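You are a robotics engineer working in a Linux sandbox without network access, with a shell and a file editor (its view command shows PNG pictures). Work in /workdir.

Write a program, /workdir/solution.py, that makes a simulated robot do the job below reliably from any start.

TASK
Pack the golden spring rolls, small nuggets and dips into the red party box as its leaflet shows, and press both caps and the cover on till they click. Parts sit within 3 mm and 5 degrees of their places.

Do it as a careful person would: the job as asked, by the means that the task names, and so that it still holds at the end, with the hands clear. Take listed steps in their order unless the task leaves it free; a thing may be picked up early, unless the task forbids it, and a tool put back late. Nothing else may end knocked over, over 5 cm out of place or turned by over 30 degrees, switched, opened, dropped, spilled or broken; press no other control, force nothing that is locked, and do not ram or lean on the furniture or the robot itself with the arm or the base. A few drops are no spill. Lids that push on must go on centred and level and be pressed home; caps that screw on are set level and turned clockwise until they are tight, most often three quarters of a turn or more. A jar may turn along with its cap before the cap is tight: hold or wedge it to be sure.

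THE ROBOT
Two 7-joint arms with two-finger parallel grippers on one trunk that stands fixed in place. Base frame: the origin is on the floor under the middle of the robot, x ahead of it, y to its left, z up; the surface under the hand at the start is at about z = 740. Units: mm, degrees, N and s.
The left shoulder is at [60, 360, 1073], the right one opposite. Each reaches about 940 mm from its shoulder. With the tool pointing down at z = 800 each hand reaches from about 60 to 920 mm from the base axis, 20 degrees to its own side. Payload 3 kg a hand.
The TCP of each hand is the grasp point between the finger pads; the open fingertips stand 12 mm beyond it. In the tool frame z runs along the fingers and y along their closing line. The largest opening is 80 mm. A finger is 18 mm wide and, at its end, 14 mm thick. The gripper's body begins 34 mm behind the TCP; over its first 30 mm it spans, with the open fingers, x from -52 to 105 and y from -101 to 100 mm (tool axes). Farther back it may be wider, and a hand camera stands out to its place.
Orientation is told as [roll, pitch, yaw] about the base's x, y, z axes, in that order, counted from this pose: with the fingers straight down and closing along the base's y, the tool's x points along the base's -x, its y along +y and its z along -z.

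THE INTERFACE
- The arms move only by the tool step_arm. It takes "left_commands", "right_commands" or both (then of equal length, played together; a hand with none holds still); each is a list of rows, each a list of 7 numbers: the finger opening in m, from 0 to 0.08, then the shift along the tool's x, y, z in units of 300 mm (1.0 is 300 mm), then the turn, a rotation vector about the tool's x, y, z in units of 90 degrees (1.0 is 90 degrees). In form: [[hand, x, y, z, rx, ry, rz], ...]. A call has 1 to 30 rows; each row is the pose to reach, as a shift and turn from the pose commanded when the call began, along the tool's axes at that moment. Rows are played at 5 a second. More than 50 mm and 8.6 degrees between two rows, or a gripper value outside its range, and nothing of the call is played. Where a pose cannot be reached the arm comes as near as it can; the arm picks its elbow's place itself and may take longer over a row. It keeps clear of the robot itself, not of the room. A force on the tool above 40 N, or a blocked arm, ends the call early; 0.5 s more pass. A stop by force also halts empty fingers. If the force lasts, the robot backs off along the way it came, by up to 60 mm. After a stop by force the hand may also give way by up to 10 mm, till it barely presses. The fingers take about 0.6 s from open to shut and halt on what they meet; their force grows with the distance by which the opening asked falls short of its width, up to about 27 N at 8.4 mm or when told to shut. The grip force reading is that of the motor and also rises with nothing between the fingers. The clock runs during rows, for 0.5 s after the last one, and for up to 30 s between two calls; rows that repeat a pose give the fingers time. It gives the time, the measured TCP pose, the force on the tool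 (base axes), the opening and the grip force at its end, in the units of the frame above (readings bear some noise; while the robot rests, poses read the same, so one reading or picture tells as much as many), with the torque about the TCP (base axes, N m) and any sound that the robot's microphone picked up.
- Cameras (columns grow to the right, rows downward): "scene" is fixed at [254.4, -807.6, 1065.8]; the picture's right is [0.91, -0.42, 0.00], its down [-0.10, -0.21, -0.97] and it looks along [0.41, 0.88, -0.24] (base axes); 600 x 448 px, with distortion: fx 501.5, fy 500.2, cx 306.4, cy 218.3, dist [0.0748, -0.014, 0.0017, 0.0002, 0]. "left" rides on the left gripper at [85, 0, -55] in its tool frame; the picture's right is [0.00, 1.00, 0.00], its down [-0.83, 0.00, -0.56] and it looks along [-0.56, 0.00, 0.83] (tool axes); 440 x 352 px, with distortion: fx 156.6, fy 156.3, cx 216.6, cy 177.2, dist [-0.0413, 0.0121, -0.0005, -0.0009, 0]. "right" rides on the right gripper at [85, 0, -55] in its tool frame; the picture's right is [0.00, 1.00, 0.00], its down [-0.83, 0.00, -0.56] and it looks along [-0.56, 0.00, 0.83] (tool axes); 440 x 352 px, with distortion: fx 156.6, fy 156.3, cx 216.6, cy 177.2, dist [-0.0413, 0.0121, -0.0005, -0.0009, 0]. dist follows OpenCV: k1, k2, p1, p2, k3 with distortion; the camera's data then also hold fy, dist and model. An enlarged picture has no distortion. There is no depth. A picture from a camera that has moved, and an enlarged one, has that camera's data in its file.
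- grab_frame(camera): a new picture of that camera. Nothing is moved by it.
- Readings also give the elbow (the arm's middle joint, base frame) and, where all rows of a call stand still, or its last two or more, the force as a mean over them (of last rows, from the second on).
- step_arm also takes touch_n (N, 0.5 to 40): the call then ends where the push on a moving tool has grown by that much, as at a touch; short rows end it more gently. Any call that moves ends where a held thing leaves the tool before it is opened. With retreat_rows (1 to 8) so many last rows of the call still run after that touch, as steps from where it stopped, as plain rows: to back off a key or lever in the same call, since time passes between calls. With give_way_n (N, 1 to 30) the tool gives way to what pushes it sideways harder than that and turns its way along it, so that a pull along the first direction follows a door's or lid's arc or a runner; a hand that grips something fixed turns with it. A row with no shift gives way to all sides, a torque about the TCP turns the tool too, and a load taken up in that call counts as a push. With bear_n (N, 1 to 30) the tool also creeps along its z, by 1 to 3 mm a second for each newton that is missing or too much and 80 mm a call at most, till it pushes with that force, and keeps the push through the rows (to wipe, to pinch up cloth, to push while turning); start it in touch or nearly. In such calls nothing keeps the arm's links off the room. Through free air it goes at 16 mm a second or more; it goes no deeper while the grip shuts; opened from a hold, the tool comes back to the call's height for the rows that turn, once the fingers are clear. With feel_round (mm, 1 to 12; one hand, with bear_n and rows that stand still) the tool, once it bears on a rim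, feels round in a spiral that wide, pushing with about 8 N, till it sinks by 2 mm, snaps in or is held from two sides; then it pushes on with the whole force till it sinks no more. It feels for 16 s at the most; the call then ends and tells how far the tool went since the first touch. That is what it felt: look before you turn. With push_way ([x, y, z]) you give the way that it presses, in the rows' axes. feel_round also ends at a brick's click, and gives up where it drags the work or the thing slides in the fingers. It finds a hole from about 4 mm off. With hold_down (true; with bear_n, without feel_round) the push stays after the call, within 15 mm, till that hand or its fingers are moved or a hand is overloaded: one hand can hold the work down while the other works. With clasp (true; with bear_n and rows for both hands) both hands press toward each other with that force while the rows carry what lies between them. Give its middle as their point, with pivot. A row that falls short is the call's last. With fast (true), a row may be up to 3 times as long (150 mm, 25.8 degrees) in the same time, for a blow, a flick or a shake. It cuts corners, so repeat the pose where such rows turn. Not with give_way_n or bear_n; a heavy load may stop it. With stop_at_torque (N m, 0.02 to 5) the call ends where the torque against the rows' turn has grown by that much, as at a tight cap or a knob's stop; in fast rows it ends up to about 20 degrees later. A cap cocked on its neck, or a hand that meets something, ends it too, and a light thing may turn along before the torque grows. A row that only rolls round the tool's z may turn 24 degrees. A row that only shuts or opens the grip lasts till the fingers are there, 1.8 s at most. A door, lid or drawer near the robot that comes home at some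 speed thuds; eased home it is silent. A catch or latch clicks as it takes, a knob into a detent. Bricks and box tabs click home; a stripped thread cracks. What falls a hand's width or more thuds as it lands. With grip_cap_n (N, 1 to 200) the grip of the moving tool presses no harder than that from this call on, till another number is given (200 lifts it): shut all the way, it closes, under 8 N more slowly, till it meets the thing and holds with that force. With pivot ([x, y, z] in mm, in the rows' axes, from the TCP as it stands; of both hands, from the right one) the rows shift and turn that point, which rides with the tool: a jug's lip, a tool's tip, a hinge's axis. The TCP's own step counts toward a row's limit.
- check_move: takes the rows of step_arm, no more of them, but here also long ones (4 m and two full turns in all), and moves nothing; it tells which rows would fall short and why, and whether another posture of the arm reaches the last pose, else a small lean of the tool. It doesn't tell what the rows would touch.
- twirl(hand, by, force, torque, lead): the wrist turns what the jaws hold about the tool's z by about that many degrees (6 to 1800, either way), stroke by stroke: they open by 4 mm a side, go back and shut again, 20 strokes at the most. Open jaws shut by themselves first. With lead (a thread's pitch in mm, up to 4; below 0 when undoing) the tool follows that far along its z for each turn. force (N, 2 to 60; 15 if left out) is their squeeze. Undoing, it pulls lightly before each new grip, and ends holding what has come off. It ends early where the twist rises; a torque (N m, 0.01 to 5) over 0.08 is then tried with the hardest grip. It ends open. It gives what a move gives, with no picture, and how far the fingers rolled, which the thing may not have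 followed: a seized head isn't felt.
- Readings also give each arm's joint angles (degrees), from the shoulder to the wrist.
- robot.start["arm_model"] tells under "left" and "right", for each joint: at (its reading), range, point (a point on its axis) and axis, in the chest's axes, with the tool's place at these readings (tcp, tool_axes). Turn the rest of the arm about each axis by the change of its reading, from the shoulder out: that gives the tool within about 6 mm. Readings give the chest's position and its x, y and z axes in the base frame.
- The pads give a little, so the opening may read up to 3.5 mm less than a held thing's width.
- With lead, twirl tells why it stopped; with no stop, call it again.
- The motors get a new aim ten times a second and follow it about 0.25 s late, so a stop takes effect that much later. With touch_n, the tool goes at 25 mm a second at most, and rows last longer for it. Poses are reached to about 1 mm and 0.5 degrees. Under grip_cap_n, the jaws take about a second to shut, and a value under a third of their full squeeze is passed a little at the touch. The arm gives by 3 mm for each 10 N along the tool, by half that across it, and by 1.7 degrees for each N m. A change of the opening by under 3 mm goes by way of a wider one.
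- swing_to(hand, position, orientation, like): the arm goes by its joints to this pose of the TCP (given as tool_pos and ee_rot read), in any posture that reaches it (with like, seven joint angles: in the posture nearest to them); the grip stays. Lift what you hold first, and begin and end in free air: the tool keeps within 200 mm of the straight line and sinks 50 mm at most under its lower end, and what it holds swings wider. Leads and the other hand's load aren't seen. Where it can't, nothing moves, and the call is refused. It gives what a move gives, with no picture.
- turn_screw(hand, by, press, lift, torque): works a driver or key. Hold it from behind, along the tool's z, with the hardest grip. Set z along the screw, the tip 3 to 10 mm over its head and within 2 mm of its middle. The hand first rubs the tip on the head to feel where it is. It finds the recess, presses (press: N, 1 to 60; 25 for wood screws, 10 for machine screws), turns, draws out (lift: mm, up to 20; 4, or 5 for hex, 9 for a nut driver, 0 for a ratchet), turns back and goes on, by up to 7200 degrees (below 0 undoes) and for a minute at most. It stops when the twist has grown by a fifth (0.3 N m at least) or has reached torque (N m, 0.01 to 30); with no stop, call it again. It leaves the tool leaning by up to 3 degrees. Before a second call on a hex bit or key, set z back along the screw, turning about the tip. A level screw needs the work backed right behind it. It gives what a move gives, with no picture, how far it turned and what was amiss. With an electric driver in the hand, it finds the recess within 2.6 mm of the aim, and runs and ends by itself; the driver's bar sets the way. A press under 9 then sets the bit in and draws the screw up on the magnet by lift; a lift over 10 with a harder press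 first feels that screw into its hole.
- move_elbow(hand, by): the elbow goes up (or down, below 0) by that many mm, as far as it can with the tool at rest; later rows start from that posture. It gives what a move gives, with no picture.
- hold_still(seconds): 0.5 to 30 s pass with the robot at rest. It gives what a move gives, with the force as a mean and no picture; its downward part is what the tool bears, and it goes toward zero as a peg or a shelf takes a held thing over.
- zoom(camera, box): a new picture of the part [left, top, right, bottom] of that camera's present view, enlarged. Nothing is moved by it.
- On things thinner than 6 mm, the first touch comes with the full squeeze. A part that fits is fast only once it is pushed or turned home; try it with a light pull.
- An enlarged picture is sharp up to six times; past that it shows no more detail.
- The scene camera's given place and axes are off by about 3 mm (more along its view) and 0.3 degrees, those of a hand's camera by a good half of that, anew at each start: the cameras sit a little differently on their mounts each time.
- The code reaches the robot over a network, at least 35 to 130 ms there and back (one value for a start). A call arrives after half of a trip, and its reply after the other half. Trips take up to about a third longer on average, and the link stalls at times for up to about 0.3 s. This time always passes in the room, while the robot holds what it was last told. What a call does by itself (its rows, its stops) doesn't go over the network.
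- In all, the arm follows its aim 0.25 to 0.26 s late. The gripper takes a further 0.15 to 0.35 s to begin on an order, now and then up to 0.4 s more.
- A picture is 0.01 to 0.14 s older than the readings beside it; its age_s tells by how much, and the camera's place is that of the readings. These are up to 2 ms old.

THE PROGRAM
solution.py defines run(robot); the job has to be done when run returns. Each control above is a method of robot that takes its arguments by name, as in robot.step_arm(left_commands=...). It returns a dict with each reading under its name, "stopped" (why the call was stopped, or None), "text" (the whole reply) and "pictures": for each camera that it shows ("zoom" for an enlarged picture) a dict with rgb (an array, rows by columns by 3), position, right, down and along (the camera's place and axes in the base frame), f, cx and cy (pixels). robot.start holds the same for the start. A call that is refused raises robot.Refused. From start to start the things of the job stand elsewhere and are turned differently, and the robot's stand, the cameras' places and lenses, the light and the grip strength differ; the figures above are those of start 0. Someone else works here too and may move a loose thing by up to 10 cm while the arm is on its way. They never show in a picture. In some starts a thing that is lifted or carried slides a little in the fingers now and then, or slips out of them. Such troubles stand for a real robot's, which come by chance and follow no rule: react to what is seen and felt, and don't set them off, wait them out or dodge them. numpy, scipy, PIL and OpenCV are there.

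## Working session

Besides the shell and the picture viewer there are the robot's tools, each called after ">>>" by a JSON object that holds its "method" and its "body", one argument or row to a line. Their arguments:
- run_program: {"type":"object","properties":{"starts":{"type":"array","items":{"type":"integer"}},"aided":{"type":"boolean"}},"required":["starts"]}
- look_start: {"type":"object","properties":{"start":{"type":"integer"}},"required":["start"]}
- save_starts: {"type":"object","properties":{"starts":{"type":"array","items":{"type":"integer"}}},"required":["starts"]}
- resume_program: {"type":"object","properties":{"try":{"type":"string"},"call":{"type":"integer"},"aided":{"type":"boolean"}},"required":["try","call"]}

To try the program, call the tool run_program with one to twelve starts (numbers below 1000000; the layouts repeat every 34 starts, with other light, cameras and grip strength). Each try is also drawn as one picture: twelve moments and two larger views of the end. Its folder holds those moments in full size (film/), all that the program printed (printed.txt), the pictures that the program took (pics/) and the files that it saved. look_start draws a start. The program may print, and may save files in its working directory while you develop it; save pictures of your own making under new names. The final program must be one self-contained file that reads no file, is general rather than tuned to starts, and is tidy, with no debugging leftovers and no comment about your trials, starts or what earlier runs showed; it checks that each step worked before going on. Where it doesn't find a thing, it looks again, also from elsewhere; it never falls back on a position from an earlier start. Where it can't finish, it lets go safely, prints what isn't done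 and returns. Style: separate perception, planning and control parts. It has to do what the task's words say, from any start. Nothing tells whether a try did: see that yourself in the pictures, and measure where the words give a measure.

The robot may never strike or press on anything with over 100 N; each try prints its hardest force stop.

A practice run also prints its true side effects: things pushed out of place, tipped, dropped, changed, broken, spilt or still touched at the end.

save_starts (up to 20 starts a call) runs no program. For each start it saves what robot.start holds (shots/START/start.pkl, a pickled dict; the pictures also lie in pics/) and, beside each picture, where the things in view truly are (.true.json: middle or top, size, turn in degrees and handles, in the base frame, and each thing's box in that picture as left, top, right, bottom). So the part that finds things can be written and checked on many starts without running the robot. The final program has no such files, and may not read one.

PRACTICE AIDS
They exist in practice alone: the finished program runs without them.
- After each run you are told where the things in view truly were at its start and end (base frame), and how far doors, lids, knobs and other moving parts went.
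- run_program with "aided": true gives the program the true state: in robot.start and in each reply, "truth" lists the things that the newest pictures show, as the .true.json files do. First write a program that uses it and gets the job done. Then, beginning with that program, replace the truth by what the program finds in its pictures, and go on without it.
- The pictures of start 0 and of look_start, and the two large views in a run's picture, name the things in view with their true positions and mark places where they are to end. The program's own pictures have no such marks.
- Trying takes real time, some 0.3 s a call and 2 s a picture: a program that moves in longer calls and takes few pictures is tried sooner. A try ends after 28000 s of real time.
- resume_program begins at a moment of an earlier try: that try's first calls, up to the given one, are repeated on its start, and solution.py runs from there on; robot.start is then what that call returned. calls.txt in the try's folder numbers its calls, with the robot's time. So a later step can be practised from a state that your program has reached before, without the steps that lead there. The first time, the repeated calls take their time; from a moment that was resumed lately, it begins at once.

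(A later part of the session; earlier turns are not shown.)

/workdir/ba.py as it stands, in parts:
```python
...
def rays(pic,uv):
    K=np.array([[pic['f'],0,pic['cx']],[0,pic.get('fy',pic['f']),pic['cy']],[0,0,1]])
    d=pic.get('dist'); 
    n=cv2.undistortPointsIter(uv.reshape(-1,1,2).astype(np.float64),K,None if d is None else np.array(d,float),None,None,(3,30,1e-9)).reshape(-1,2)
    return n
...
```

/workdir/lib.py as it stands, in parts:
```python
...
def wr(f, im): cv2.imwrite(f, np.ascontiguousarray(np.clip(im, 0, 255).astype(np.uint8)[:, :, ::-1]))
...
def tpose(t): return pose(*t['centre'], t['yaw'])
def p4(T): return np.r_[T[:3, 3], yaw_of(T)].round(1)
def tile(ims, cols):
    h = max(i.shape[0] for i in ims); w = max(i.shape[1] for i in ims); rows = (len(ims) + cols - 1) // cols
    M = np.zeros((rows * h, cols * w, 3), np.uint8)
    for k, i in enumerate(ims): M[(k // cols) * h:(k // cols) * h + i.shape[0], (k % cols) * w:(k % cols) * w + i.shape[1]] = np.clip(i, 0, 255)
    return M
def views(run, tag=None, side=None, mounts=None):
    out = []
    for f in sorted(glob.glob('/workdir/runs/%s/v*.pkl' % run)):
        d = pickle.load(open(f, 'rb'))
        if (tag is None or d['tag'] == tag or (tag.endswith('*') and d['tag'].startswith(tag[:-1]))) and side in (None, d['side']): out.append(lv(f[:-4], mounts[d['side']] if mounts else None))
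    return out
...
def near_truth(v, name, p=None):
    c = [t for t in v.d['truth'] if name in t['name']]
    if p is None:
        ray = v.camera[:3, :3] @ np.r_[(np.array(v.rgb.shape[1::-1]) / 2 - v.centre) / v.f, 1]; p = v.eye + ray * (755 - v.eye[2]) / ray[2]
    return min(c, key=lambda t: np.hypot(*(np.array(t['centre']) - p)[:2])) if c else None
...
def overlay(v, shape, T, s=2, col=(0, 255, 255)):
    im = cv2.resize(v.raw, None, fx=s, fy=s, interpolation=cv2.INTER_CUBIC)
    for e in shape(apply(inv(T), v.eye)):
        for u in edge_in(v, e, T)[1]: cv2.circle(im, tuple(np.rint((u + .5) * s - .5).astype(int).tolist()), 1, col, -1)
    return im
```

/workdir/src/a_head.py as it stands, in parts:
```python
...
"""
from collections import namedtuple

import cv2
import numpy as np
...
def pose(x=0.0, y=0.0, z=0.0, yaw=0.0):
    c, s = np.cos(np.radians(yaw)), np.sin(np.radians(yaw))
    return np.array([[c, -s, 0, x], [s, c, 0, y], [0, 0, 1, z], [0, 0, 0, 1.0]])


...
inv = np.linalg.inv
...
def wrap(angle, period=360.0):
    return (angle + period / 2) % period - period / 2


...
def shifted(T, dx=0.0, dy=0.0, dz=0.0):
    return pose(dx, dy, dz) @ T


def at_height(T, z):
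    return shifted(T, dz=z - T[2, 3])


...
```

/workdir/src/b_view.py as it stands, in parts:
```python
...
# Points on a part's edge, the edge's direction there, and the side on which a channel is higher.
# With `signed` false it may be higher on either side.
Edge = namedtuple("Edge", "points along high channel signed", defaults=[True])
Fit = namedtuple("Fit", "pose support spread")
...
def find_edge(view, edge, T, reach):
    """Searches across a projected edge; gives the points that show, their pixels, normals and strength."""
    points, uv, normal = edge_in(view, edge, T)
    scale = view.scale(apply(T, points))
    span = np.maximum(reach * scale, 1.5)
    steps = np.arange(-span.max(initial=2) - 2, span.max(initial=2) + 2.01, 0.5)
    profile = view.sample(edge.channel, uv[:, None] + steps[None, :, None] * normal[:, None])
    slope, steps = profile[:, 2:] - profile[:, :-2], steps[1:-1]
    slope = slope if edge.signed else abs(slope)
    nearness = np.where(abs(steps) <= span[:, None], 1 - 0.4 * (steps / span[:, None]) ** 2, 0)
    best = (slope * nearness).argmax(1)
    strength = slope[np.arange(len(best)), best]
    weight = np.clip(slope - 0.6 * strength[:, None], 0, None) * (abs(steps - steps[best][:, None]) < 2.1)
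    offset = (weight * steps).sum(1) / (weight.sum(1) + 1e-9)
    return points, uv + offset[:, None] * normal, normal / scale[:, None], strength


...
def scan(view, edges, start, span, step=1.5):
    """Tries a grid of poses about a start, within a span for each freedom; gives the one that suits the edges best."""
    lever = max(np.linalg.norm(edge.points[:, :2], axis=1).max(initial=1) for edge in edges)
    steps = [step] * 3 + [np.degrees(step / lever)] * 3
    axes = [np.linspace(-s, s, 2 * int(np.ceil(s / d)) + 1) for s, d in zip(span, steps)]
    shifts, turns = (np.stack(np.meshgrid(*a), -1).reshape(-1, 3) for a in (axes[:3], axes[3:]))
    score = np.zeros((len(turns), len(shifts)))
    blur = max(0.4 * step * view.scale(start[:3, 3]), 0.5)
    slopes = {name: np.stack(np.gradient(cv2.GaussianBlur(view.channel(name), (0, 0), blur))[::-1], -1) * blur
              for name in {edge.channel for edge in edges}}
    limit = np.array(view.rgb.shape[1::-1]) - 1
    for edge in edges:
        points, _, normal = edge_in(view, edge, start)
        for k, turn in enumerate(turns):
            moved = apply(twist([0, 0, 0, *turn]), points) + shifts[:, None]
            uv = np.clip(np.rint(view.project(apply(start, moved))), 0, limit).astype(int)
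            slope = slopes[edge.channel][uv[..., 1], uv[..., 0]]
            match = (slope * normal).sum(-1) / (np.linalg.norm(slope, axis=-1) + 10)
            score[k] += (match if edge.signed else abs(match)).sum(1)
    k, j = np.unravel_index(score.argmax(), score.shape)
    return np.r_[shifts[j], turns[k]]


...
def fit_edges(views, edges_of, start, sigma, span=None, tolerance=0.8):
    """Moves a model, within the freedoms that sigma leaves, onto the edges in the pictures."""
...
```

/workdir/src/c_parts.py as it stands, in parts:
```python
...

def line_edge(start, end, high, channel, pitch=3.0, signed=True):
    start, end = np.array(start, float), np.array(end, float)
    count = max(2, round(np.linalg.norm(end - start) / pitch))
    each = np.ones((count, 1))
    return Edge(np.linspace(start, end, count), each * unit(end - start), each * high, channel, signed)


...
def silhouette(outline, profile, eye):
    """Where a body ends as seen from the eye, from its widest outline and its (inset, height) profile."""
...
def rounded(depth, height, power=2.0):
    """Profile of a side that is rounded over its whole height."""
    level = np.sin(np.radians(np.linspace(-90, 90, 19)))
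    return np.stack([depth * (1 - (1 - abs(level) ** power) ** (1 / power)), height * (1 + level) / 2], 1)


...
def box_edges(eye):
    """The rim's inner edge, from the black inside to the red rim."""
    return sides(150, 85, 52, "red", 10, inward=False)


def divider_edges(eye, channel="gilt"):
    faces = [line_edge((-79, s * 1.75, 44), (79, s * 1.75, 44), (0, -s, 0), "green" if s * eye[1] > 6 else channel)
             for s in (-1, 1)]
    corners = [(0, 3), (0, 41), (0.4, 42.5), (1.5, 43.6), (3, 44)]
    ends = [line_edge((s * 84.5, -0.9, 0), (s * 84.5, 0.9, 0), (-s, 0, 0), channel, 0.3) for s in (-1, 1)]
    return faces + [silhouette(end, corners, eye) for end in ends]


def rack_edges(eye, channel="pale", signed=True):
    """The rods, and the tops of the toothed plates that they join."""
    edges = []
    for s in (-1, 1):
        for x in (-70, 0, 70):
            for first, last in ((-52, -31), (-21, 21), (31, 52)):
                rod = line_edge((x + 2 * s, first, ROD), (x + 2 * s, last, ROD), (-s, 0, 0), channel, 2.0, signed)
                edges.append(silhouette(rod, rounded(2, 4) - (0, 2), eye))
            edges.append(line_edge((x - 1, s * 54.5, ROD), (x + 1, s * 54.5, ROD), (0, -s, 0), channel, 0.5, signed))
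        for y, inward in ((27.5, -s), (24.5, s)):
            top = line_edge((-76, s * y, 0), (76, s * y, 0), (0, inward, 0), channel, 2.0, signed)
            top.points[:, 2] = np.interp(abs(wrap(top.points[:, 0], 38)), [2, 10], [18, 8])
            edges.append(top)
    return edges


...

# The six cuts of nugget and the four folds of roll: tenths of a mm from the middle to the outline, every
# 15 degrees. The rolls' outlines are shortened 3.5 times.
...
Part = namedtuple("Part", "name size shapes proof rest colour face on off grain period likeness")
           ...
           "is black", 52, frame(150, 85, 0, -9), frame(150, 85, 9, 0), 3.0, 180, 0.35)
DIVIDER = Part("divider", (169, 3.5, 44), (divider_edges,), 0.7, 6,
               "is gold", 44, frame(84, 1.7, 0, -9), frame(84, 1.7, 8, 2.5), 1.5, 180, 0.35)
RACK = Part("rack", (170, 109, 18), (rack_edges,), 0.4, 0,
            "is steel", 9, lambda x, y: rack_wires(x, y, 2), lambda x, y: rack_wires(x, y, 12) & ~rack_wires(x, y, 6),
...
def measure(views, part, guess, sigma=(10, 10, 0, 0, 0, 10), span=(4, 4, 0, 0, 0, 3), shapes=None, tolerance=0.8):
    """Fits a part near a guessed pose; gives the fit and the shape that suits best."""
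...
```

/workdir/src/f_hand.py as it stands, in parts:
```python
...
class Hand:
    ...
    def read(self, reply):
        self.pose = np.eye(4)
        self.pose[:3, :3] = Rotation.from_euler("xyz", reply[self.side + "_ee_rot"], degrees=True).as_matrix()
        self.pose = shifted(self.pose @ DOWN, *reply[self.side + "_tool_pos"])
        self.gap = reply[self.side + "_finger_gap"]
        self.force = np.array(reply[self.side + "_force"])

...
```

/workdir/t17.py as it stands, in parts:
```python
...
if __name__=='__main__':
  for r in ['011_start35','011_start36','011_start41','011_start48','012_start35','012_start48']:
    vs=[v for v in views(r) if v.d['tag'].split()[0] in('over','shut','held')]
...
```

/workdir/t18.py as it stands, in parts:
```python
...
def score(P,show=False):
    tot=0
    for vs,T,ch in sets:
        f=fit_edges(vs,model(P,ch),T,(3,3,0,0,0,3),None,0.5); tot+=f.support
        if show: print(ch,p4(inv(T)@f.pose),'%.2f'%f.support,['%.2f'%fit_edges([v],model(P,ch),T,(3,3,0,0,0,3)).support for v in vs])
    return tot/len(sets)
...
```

View /workdir/viz/a.png

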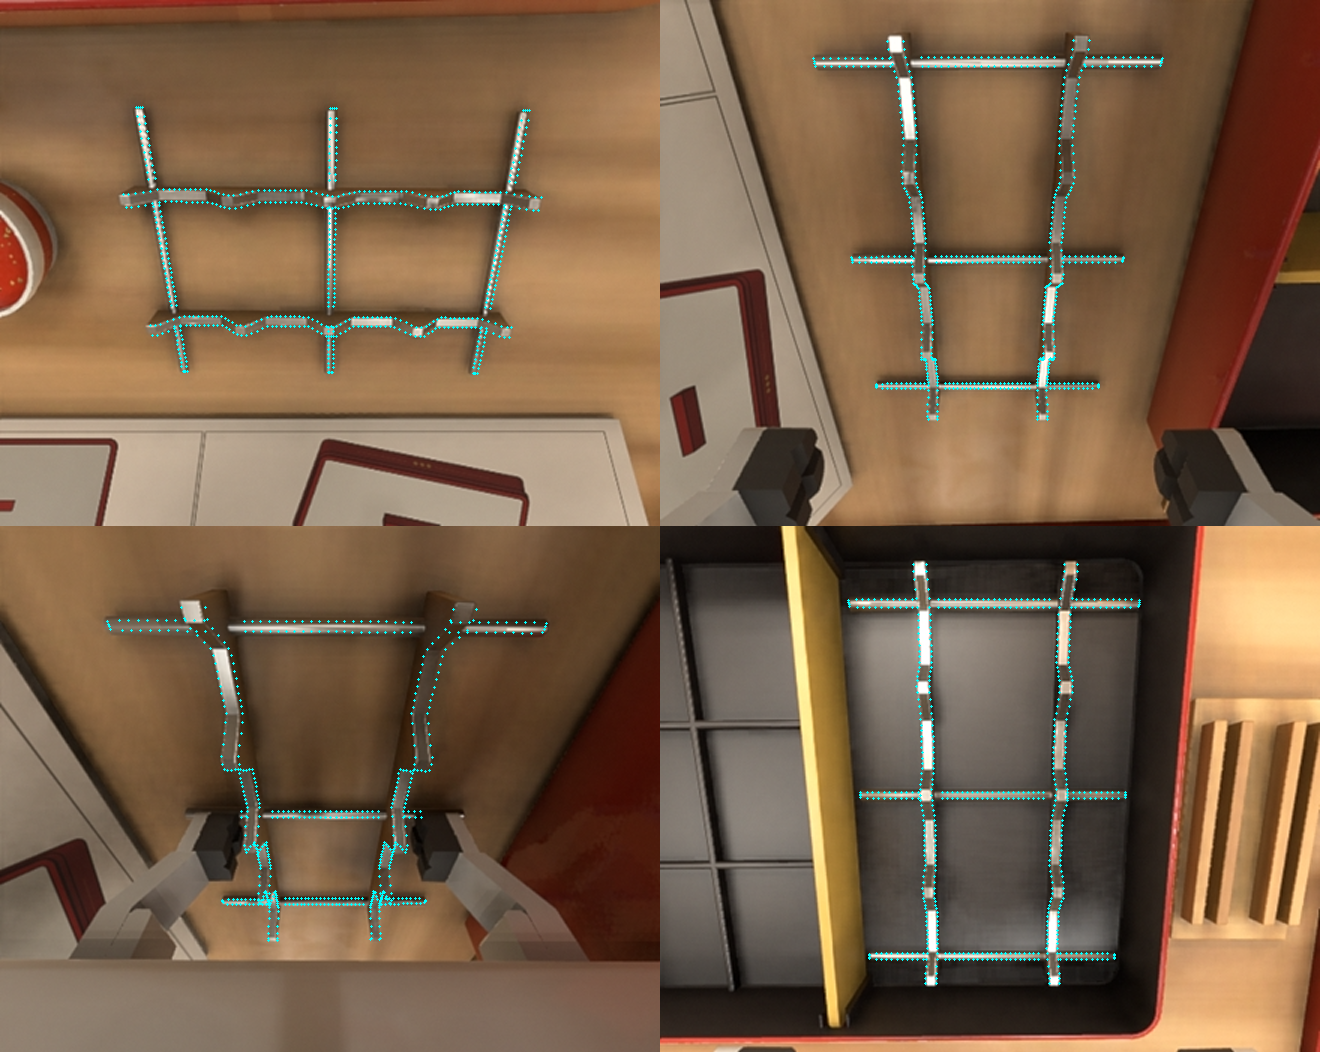

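```bash
cd /workdir && python3 - <<'EOF'
p='src/c_parts.py'; s=open(p).read()
i=s.index('def rack_edges'); j=s.index('# The six cuts')
s=s[:i]+'''def rack_edges(eye, channel):
    """The rods, and the tops of the toothed plates that they join."""
    edges = []
    for s in (-1, 1):
        for x in (-70.3, 0, 70.3):
            for first, last in ((-52, -31), (-21, 21), (31, 52)):
                rod = line_edge((x + 1.25 * s, first, 1), (x + 1.25 * s, last, 1), (-s, 0, 0), channel, 2.0)
                edges.append(silhouette(rod, rounded(1.25, 2.5), eye))
        for y, inward in ((28.2, -s), (23.8, s)):
            top = line_edge((-77, s * y, 0), (77, s * y, 0), (0, inward, 0), channel, 2.0)
            top.points[:, 2] = np.interp(abs(wrap(top.points[:, 0], 38)), [2, 10], [18, 8])
            edges.append(top)
    return edges


def rack_on_wood(eye):
    return rack_edges(eye, "pale")


def rack_on_black(eye):
    return rack_edges(eye, "green")


'''+s[j:]
s=s.replace('RACK = Part("rack", (170, 109, 18), (rack_edges,), 0.4, 0,','RACK = Part("rack", (156, 109, 18), (rack_on_wood, rack_on_black), 0.6, 0,')
s=s.replace('''def line_edge(start, end, high, channel, pitch=3.0, signed=True):''','''def line_edge(start, end, high, channel, pitch=3.0):''').replace("each * high, channel, signed)","each * high, channel)")
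open(p,'w').write(s)
p='src/b_view.py'; s=open(p).read()
s=s.replace('''# With `signed` false it may be higher on either side.
Edge = namedtuple("Edge", "points along high channel signed", defaults=[True])''','''Edge = namedtuple("Edge", "points along high channel")''')
s=s.replace("    slope = slope if edge.signed else abs(slope)\n","")
s=s.replace('''            match = (slope * normal).sum(-1) / (np.linalg.norm(slope, axis=-1) + 10)
            score[k] += (match if edge.signed else abs(match)).sum(1)''','''            score[k] += ((slope * normal).sum(-1) / (np.linalg.norm(slope, axis=-1) + 10)).sum(1)''')
open(p,'w').write(s)
EOF
grep -h "sightings divider\|close divider" runs/01[12]*/log.txt | sed 's/np.float64//g' | cut -c1-200; python3 - <<'EOF'
from lib import *
ims=[]
for r,tag,k in (('011_start35','close divider',0),('011_start41','close divider',-1),('011_start35','over divider',0),('011_start35','check divider',1),('011_start41','check divider',1),('011_start48','check divider',3)):
    v=views(r,tag)[k]; t=near_truth(v,'gold divider'); T=shifted(tpose(t),dz=-22)@pose(yaw=90)
    f=measure([v],DIVIDER,T,span=None)[0]; print(r,tag,f.support,p4(inv(T)@f.pose))
    ims.append(overlay(v,DIVIDER.shapes[0],f.pose,1.2))
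wr('viz/a.png',tile(ims,3))
EOF
```

```text
[44 81] sightings divider [((0.56), 618.5, 315.5), ((0.55), 618.5, 345.5), ((0.48), 833.0, -29.5), ((0.42), 617.0, 330.5), ((0.37), 630.5, -95.5), ((0.35), 834.5, 89.0)]
[46 90]   close divider v020 0.93 [618.6 312.9 746.    0. ] 0.78 0 T[-0.6  0.1  0.   0. ] t0
[72 123]   close divider v028 0.95 [618.3 343.2 746.   -0.1] 1.00 0 T[-0.3 -0.2  0.   0.1] t0
[42 76] sightings divider [((0.55), 573.5, 312.5), ((0.54), 578.0, 342.5), ((0.53), 837.5, 17.0), ((0.4), 704.0, -71.5), ((0.37), 578.0, 326.0), ((0.35), 927.5, 8.0)]
[44 85]   close divider v019 0.96 [572.3 312.7 746.   -9.2] 0.75 0 T[-0.1 -0.8  0.   0.2] t0
[66 116]   close divider v027 0.98 [576.9 342.2 746.   -9.2] 1.00 0 T[ 0.1 -0.2  0.   0.2] t0
[44 83] sightings divider [((0.55), 618.5, 315.5), ((0.54), 618.5, 344.0), ((0.51), 833.0, 17.0), ((0.42), 629.0, -71.5), ((0.37), 645.5, -230.5)]
[46 91]   close divider v020 0.96 [618.  312.9 746.    0.1] 0.69 0 T[ 0.   0.1  0.  -0.1] t0
[46 91]   close divider v020 0.79 [617.9 343.1 746.    0.1] 1.00 0 T[ 0.1 -0.1  0.  -0.1] t0
[74 132]   close divider v029 0.44 [824.3   7.3 746.   90.2] 0.51 0 T[ 27.5 233.3  -2.  -75.2] t0
[79 144]   close divider v031 0.35 [ 660.4 -226.6  746.    10.7] 0.30 0 T[-19.7 269.   -2.    4.3] t0
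[92 165] sightings divider [((0.85), 590.0, 33.5), ((0.66), 618.5, 315.5), ((0.43), 830.0, 8.0), ((0.38), 644.0, -196.0), ((0.37), 830.0, 126.5)]
[94 173]   close divider v038 0.96 [618.2 312.9 746.    0.2] 0.69 0 T[-0.2  0.1  0.  -0.2] t0
[96 177]   close divider v039 0.43 [823.6   5.8 746.  -89.9] 0.49 0 T[ -28.8 -232.5   -2.   -75.1] t0
[102 194]   close divider v041 0.40 [825.1 102.  746.  -89. ] 0.37 0 T[  64.  -235.2   -2.   -76. ] t0
[116 220] sightings divider [((0.8), 615.5, 333.5), ((0.55), 834.5, -23.5), ((0.52), 617.0, 312.5), ((0.51), 591.5, 35.0), ((0.47), 614.0, 296.0), ((0.42), 590.0, 51.5), ((0.4), 830.0, 95.0), ((0.36),
[118 229]   close divider v048 0.95 [618.1 312.8 746.    0.2] 0.97 0 T[-0.1  0.2  0.  -0.2] t0
[44 83] sightings divider [((0.59), 630.5, 347.0), ((0.56), 633.5, 318.5), ((0.48), 833.0, -31.0), ((0.35), 588.5, -259.0)]
[46 92]   close divider v020 0.96 [632.  350.2 746.    5.6] 0.97 0 T[-1.  -0.1  0.   0.4] t0
[75 131]   close divider v028 0.96 [634.6 320.3 746.    5.6] 0.85 0 T[-0.6 -0.2  0.   0.4] t0
[42 76] sightings divider [((0.56), 618.5, 315.5), ((0.55), 618.5, 345.5), ((0.48), 833.0, -31.0), ((0.44), 617.0, 330.5), ((0.36), 635.0, -95.5), ((0.36), 834.5, 87.5)]
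[44 86]   close divider v019 0.92 [618.2 312.8 746.   -0. ] 0.96 0 T[-0.2  0.2  0.   0. ] t0
[42 78] sightings divider [((0.6), 630.5, 347.0), ((0.56), 633.5, 318.5), ((0.47), 833.0, -31.0)]
[44 87]   close divider v019 0.99 [631.8 350.7 746.    5.5] 0.84 0 T[-0.9 -0.6  0.   0.5] t0
011_start35 close divider 0.7796610169491526 [ 0.6 -0.1  0.   0. ]
011_start41 close divider 0.9661016949152542 [ 0.1 -0.2  0.   0.2]
011_start35 over divider 1.0 [ 0.4 -0.2  0.  -0.1]
011_start35 check divider 0.8135593220338984 [-0.3 -0.   0.  -0.3]
011_start41 check divider 0.6016949152542372 [-0.3 -0.6  0.   0. ]
011_start48 check divider 0.7372881355932204 [-0.6 -0.   0.  -0.7]
```

View /workdir/viz/a.png

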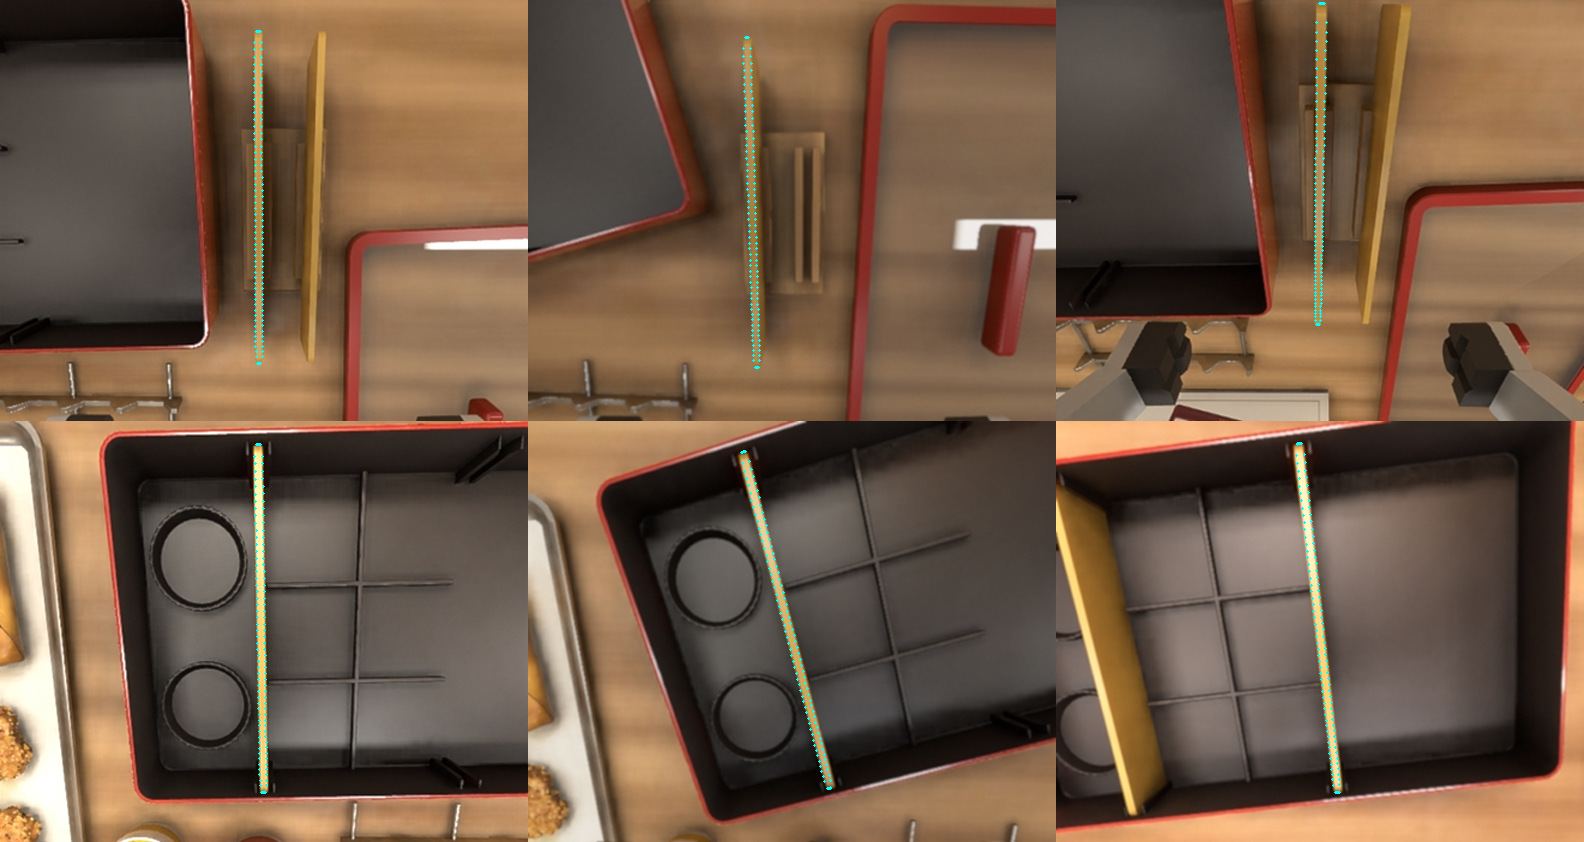

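```bash
cd /workdir && python3 - <<'EOF'
p='src/c_parts.py'; s=open(p).read()
s=s.replace('''def divider_edges(eye, channel="gilt"):
    faces = [line_edge((-79, s * 1.75, 44), (79, s * 1.75, 44), (0, -s, 0), "green" if s * eye[1] > 6 else channel)
''','''def divider_edges(eye, channel):
    """The top's long edges, against the background or the divider's own face, and its ends."""
    faces = [line_edge((-79, s * 1.8, 44), (79, s * 1.8, 44), (0, -s, 0), "green" if s * eye[1] > 4 else channel)
''')
i=s.index('def rack_on_wood'); j=s.index('# The six cuts')
s=s[:i]+'''def on_wood_or_black(edges_of, channel):
    """A part's edge models for the table, where a hue sets it off, and for the box, where brightness does."""
    return partial(edges_of, channel=channel), partial(edges_of, channel="green")


'''+s[j:]
s=s.replace('(rack_on_wood, rack_on_black)','on_wood_or_black(rack_edges, "pale")').replace('(divider_edges,), 0.7','on_wood_or_black(divider_edges, "gilt"), 0.6')
open(p,'w').write(s)
p='src/a_head.py'; s=open(p).read()
s=s.replace("from collections import namedtuple\n","from collections import namedtuple\nfrom functools import partial\n")
open(p,'w').write(s)
EOF
cat > t19.py <<'EOF'
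from lib import *
RR=['011_start35','011_start36','011_start41','011_start48','012_start35','012_start48']
def near(lim):
    def f(eye):
        E=box_edges(None); d0=min(np.linalg.norm(e.points-eye,axis=1).min() for e in E)
        return [Edge(e.points[k],e.along[k],e.high[k],e.channel) for e in E for k in [np.linalg.norm(e.points-eye,axis=1)<d0+lim]]
    return f
for r in RR:
    for v in views(r,'hover*'):
        t=[t for t in v.d['truth'] if 'box' in t['name']][0]; T=at_height(tpose(t),740)
        out=[]
        for sh in (box_edges,near(120),near(80)):
            f=fit_edges([v],sh,T,(3,3,0,0,0,1.5)); out.append('%s %.2f %s'%(p4(inv(T)@f.pose)[[0,1,3]],f.support,(f.spread[[0,1,5]]*10).round(1)))
        if float(out[0].split(']')[1].split()[0])<0.72: print(r[-9:],v.name[-3:],v.d['tag'][6:12],' | '.join(out))
for r in RR[:4]:
    for v in views(r,'close divider')+views(r,'check divider')[1::2]:
        t=near_truth(v,'gold divider'); T=shifted(tpose(t),dz=-22)@pose(yaw=90); f,sh=measure([v],DIVIDER,T,span=None); print(v.d['tag'][:5],'%.2f'%f.support,DIVIDER.shapes.index(sh),end='; ')
EOF
python3 t19.py
```

```text
1_start35 102 nugget [ 0.9 -0.3 -0.1] 0.56 [1.3 0.5 0.4] | [-1.1 -0.3 -0.1] 0.62 [1.2 0.5 0.4] | [-1.1 -0.3 -0.1] 0.87 [1.9 0.5 0.4]
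1_start35 144 chili  [ 0.9 -0.8 -0. ] 0.42 [2.9 1.9 1.3] | [ 0.9 -0.8 -0. ] 0.42 [2.9 1.9 1.3] | [ 0.9 -1.   0.1] 0.68 [2.9 1.9 1.3]
1_start36 047 roll [-0.3 -0.8  0.2] 0.71 [0.9 0.9 0.5] | [-0.3 -1.   0.2] 0.72 [0.9 1.8 1. ] | [-0.3  0.6  0.2] 0.63 [0.9 2.9 1.1]
1_start36 055 roll [-1.4  0.5  0.3] 0.52 [2.8 1.4 1.1] | [-1.4  0.5  0.3] 0.52 [2.8 1.4 1.1] | [-1.4  0.5  0.3] 0.52 [2.8 1.4 1.1]
1_start48 128 mustar [-0.2  0.1 -0.4] 0.68 [1.  0.5 0.4] | [-0.2  0.1 -0.4] 0.73 [1.  1.2 0.7] | [-0.2  0.  -0.3] 0.77 [1.  1.9 1. ]
2_start35 031 mustar [-0.7 -0.1  0.5] 0.71 [1.  0.6 0.4] | [-0.7 -0.2  0.6] 0.71 [1.  1.2 0.8] | [-0.7 -0.2  0.6] 0.77 [1.  1.9 1. ]
2_start35 039 chili  [-0.3 -0.2  0.4] 0.58 [2.9 1.9 1.3] | [-0.3 -0.2  0.4] 0.58 [2.9 1.9 1.3] | [-0.5 -0.6  0.6] 0.66 [3.2 1.9 1.3]
2_start35 092 cover [-0.  -0.9  0.2] 0.56 [30.   0.9  0.6] | [-0.  -0.9  0.2] 0.58 [30.   0.9  0.6] | [-0.  -0.8  0.3] 0.53 [30.   1.3  1. ]
2_start48 082 cover [-2.1 -0.   0.4] 0.46 [10.3  0.8  0.7] | [-0.  -0.   0.3] 0.48 [30.   0.8  0.7] | [-0.  -0.   0.3] 0.49 [30.   1.   0.9]
close 0.94 1; close 1.00 0; check 1.00 1; check 1.00 1; close 0.95 1; close 1.00 0; check 1.00 1; check 1.00 1; close 0.94 1; close 1.00 0; close 0.00 0; close 1.00 0; close 0.00 0; close 0.94 0; close 0.00 0; close 0.00 0; close 0.00 0; close 0.97 0; check 1.00 1; check 1.00 1; close 0.99 0; close 0.95 1; check 1.00 1; check 1.00 1; 
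```

```bash
cd /workdir && sed -n 1,8p runs/012_start35/calls.txt | cut -c1-260; sed -n 186,188p runs/012_start35/calls.txt | cut -c1-260; grep -h -A1 "  gap" runs/01[12]*/log.txt | grep -o "gap [0-9.]*" | awk '{print $2}' | sort -n | tr '\n' ' '; echo; cat src/exp2.py | head -30; grep -rh "reply keys\|dict_keys" runs/00*/printed.txt runs/00*/log.txt 2>/dev/null | head -5 | cut -c1-600; grep -h "  mount" -e "mount" runs/012*/log.txt
```

```text
1 0.1 s grab_frame
2 0.1 s grab_frame
3 3.4 s step_arm
4 5.3 s step_arm
5 5.4 s zoom
6 7.8 s step_arm
7 7.9 s zoom
8 11.5 s step_arm
186 307.0 s step_arm
187 307.1 s zoom
188 308.3 s step_arm
3.3 3.3 3.4 3.4 3.5 3.5 3.6 3.6 3.7 3.9 13.6 13.8 27.6 27.6 27.6 27.7 27.7 27.8 27.8 27.8 27.9 27.9 27.9 28.0 28.1 28.1 28.1 28.2 37.1 37.1 37.1 37.2 37.2 37.2 37.3 37.3 37.3 37.3 37.4 37.4 37.4 37.4 37.4 37.4 37.5 37.5 37.5 37.6 37.6 37.6 37.7 37.8 49.7 49.7 49.7 49.8 49.9 49.9 50.0 50.1 50.1 50.1 50.1 50.2 55.1 55.4 55.4 55.4 55.6 55.8 55.8 55.8 55.9 55.9 56.0 56.3 56.4 
def cap_edges(eye):
    return [arc_edge(28.2, 10, -1, "greenness", -eye, 95), arc_edge(28.2, 10, -1, "green", eye, 70)]
def cup_edges(eye):
    return [arc_edge(25.2, 32, -1, "blue")]
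def run(robot):
    robot = Spy(robot)
    L, R = Hand(robot, 'left'), Hand(robot, 'right')
    L.mount = MOUNT @ twist([-1.09,-.07,6.39,.12,.04,.09]); R.mount = MOUNT @ twist([1.3,1.33,2.03,.15,.03,.06])
    S = dict(box=pose(557.8, 101, 740, -82))
    PARK = dict(left=tool_at(430, 450, 1000), right=tool_at(430, -450, 1000))
    def other(h): return R if h is L else L
    def use(h):
        o = other(h)
        if apart(o.pose, PARK[o.side]) > 20: o.move(at_height(o.aim, max(900, o.aim[2, 3])), PARK[o.side])
    def seebox(h):
        v = h.look(); f = fit_part([v], box_edges, S['box'], [10, 10, 0, 0, 0, 5])
        log('box', p4(f.pose), round(f.support, 2), f.spread * 10, v.name); S['box'] = f.pose
    def err(h, g): return untwist(inv(g) @ h.pose)
    def see(h, edges, T, zoom=3, z=20):
        v = h.look(apply(T, [0, 0, z]), zoom); f = fit_part([v], edges, T, [10, 10, 0, 0, 0, 0]); log('see', p4(f.pose), round(f.support, 2), v.name); return f.pose
    def grab(h, g, opening, force):
        h.move(shifted(g, dz=25), opening=opening); h.settle(shifted(g, dz=25)); h.move(shifted(g, dz=3), step=8); h.move(g, step=1, touch_n=3); log('pick', err(h, g), h.force)
        h.fingers(0, grip_cap_n=force); h.fingers(0); log('  grip', h.gap, h.force)
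        h.move(shifted(g, dz=20), step=10); log('  lifted', h.gap)
    use(L); DEV['tag'] = 'chili'
    L.move(tool_at(725, 114, 860, 8), opening=80, rest=2); c = see(L, cup_edges, pose(725, 114, 740))
    grab(L, tool_at(*c[:2, 3], 776, 8), 62, 8); L.move(at_height(L.aim, 860))
    goal = tool_at(118, -42.5, 47, 0); L.move(at_height(S['box'] @ goal, 860), rest=2); seebox(L); g = S['box'] @ goal
    L.look(L.pose[:3, 3], 2)
    L.move(shifted(g, dz=25)); L.settle(shifted(g, dz=25)); L.move(g, step=5, touch_n=3); log('  down', err(L, g), L.force)
dict_keys(['stopped', 'text', 't', 'left_tool_pos', 'left_ee_rot', 'left_force', 'left_wrist_torque', 'left_finger_gap', 'left_gripper_force', 'left_joint angles', 'left_elbow', 'right_tool_pos', 'right_ee_rot', 'right_force', 'right_wrist_torque', 'right_finger_gap', 'right_gripper_force', 'right_joint angles', 'right_elbow', "left joints allow a turn about the tool's z of", 'chest position', 'chest axes', 'truth', 'pictures']) dict_keys([])
dict_keys(['stopped', 'text', 'taken', 'pictures'])
[31 56] mount right 6 [-2.   0.6  0.3  0.   0.1  0.2] [608.1 131.3 739.9 -88.7] 0.9320685434516524
[42 76] mount left 5 [-1.5  0.2 -0.4  0.  -0.1 -0.1] [607.9 130.9 739.9 -88.7] 0.957037037037037
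[31 58] mount right 6 [ 1.  -0.3  2.9 -0.  -0.2 -0.2] [567.7  88.6 740.2 -83.1] 0.958462492250465
[42 78] mount left 5 [ 3.5  1.2  0.3 -0.  -0.  -0.1] [568.2  89.1 739.8 -83.2] 0.9173372348207754grep:   mount: No such file or directory
```

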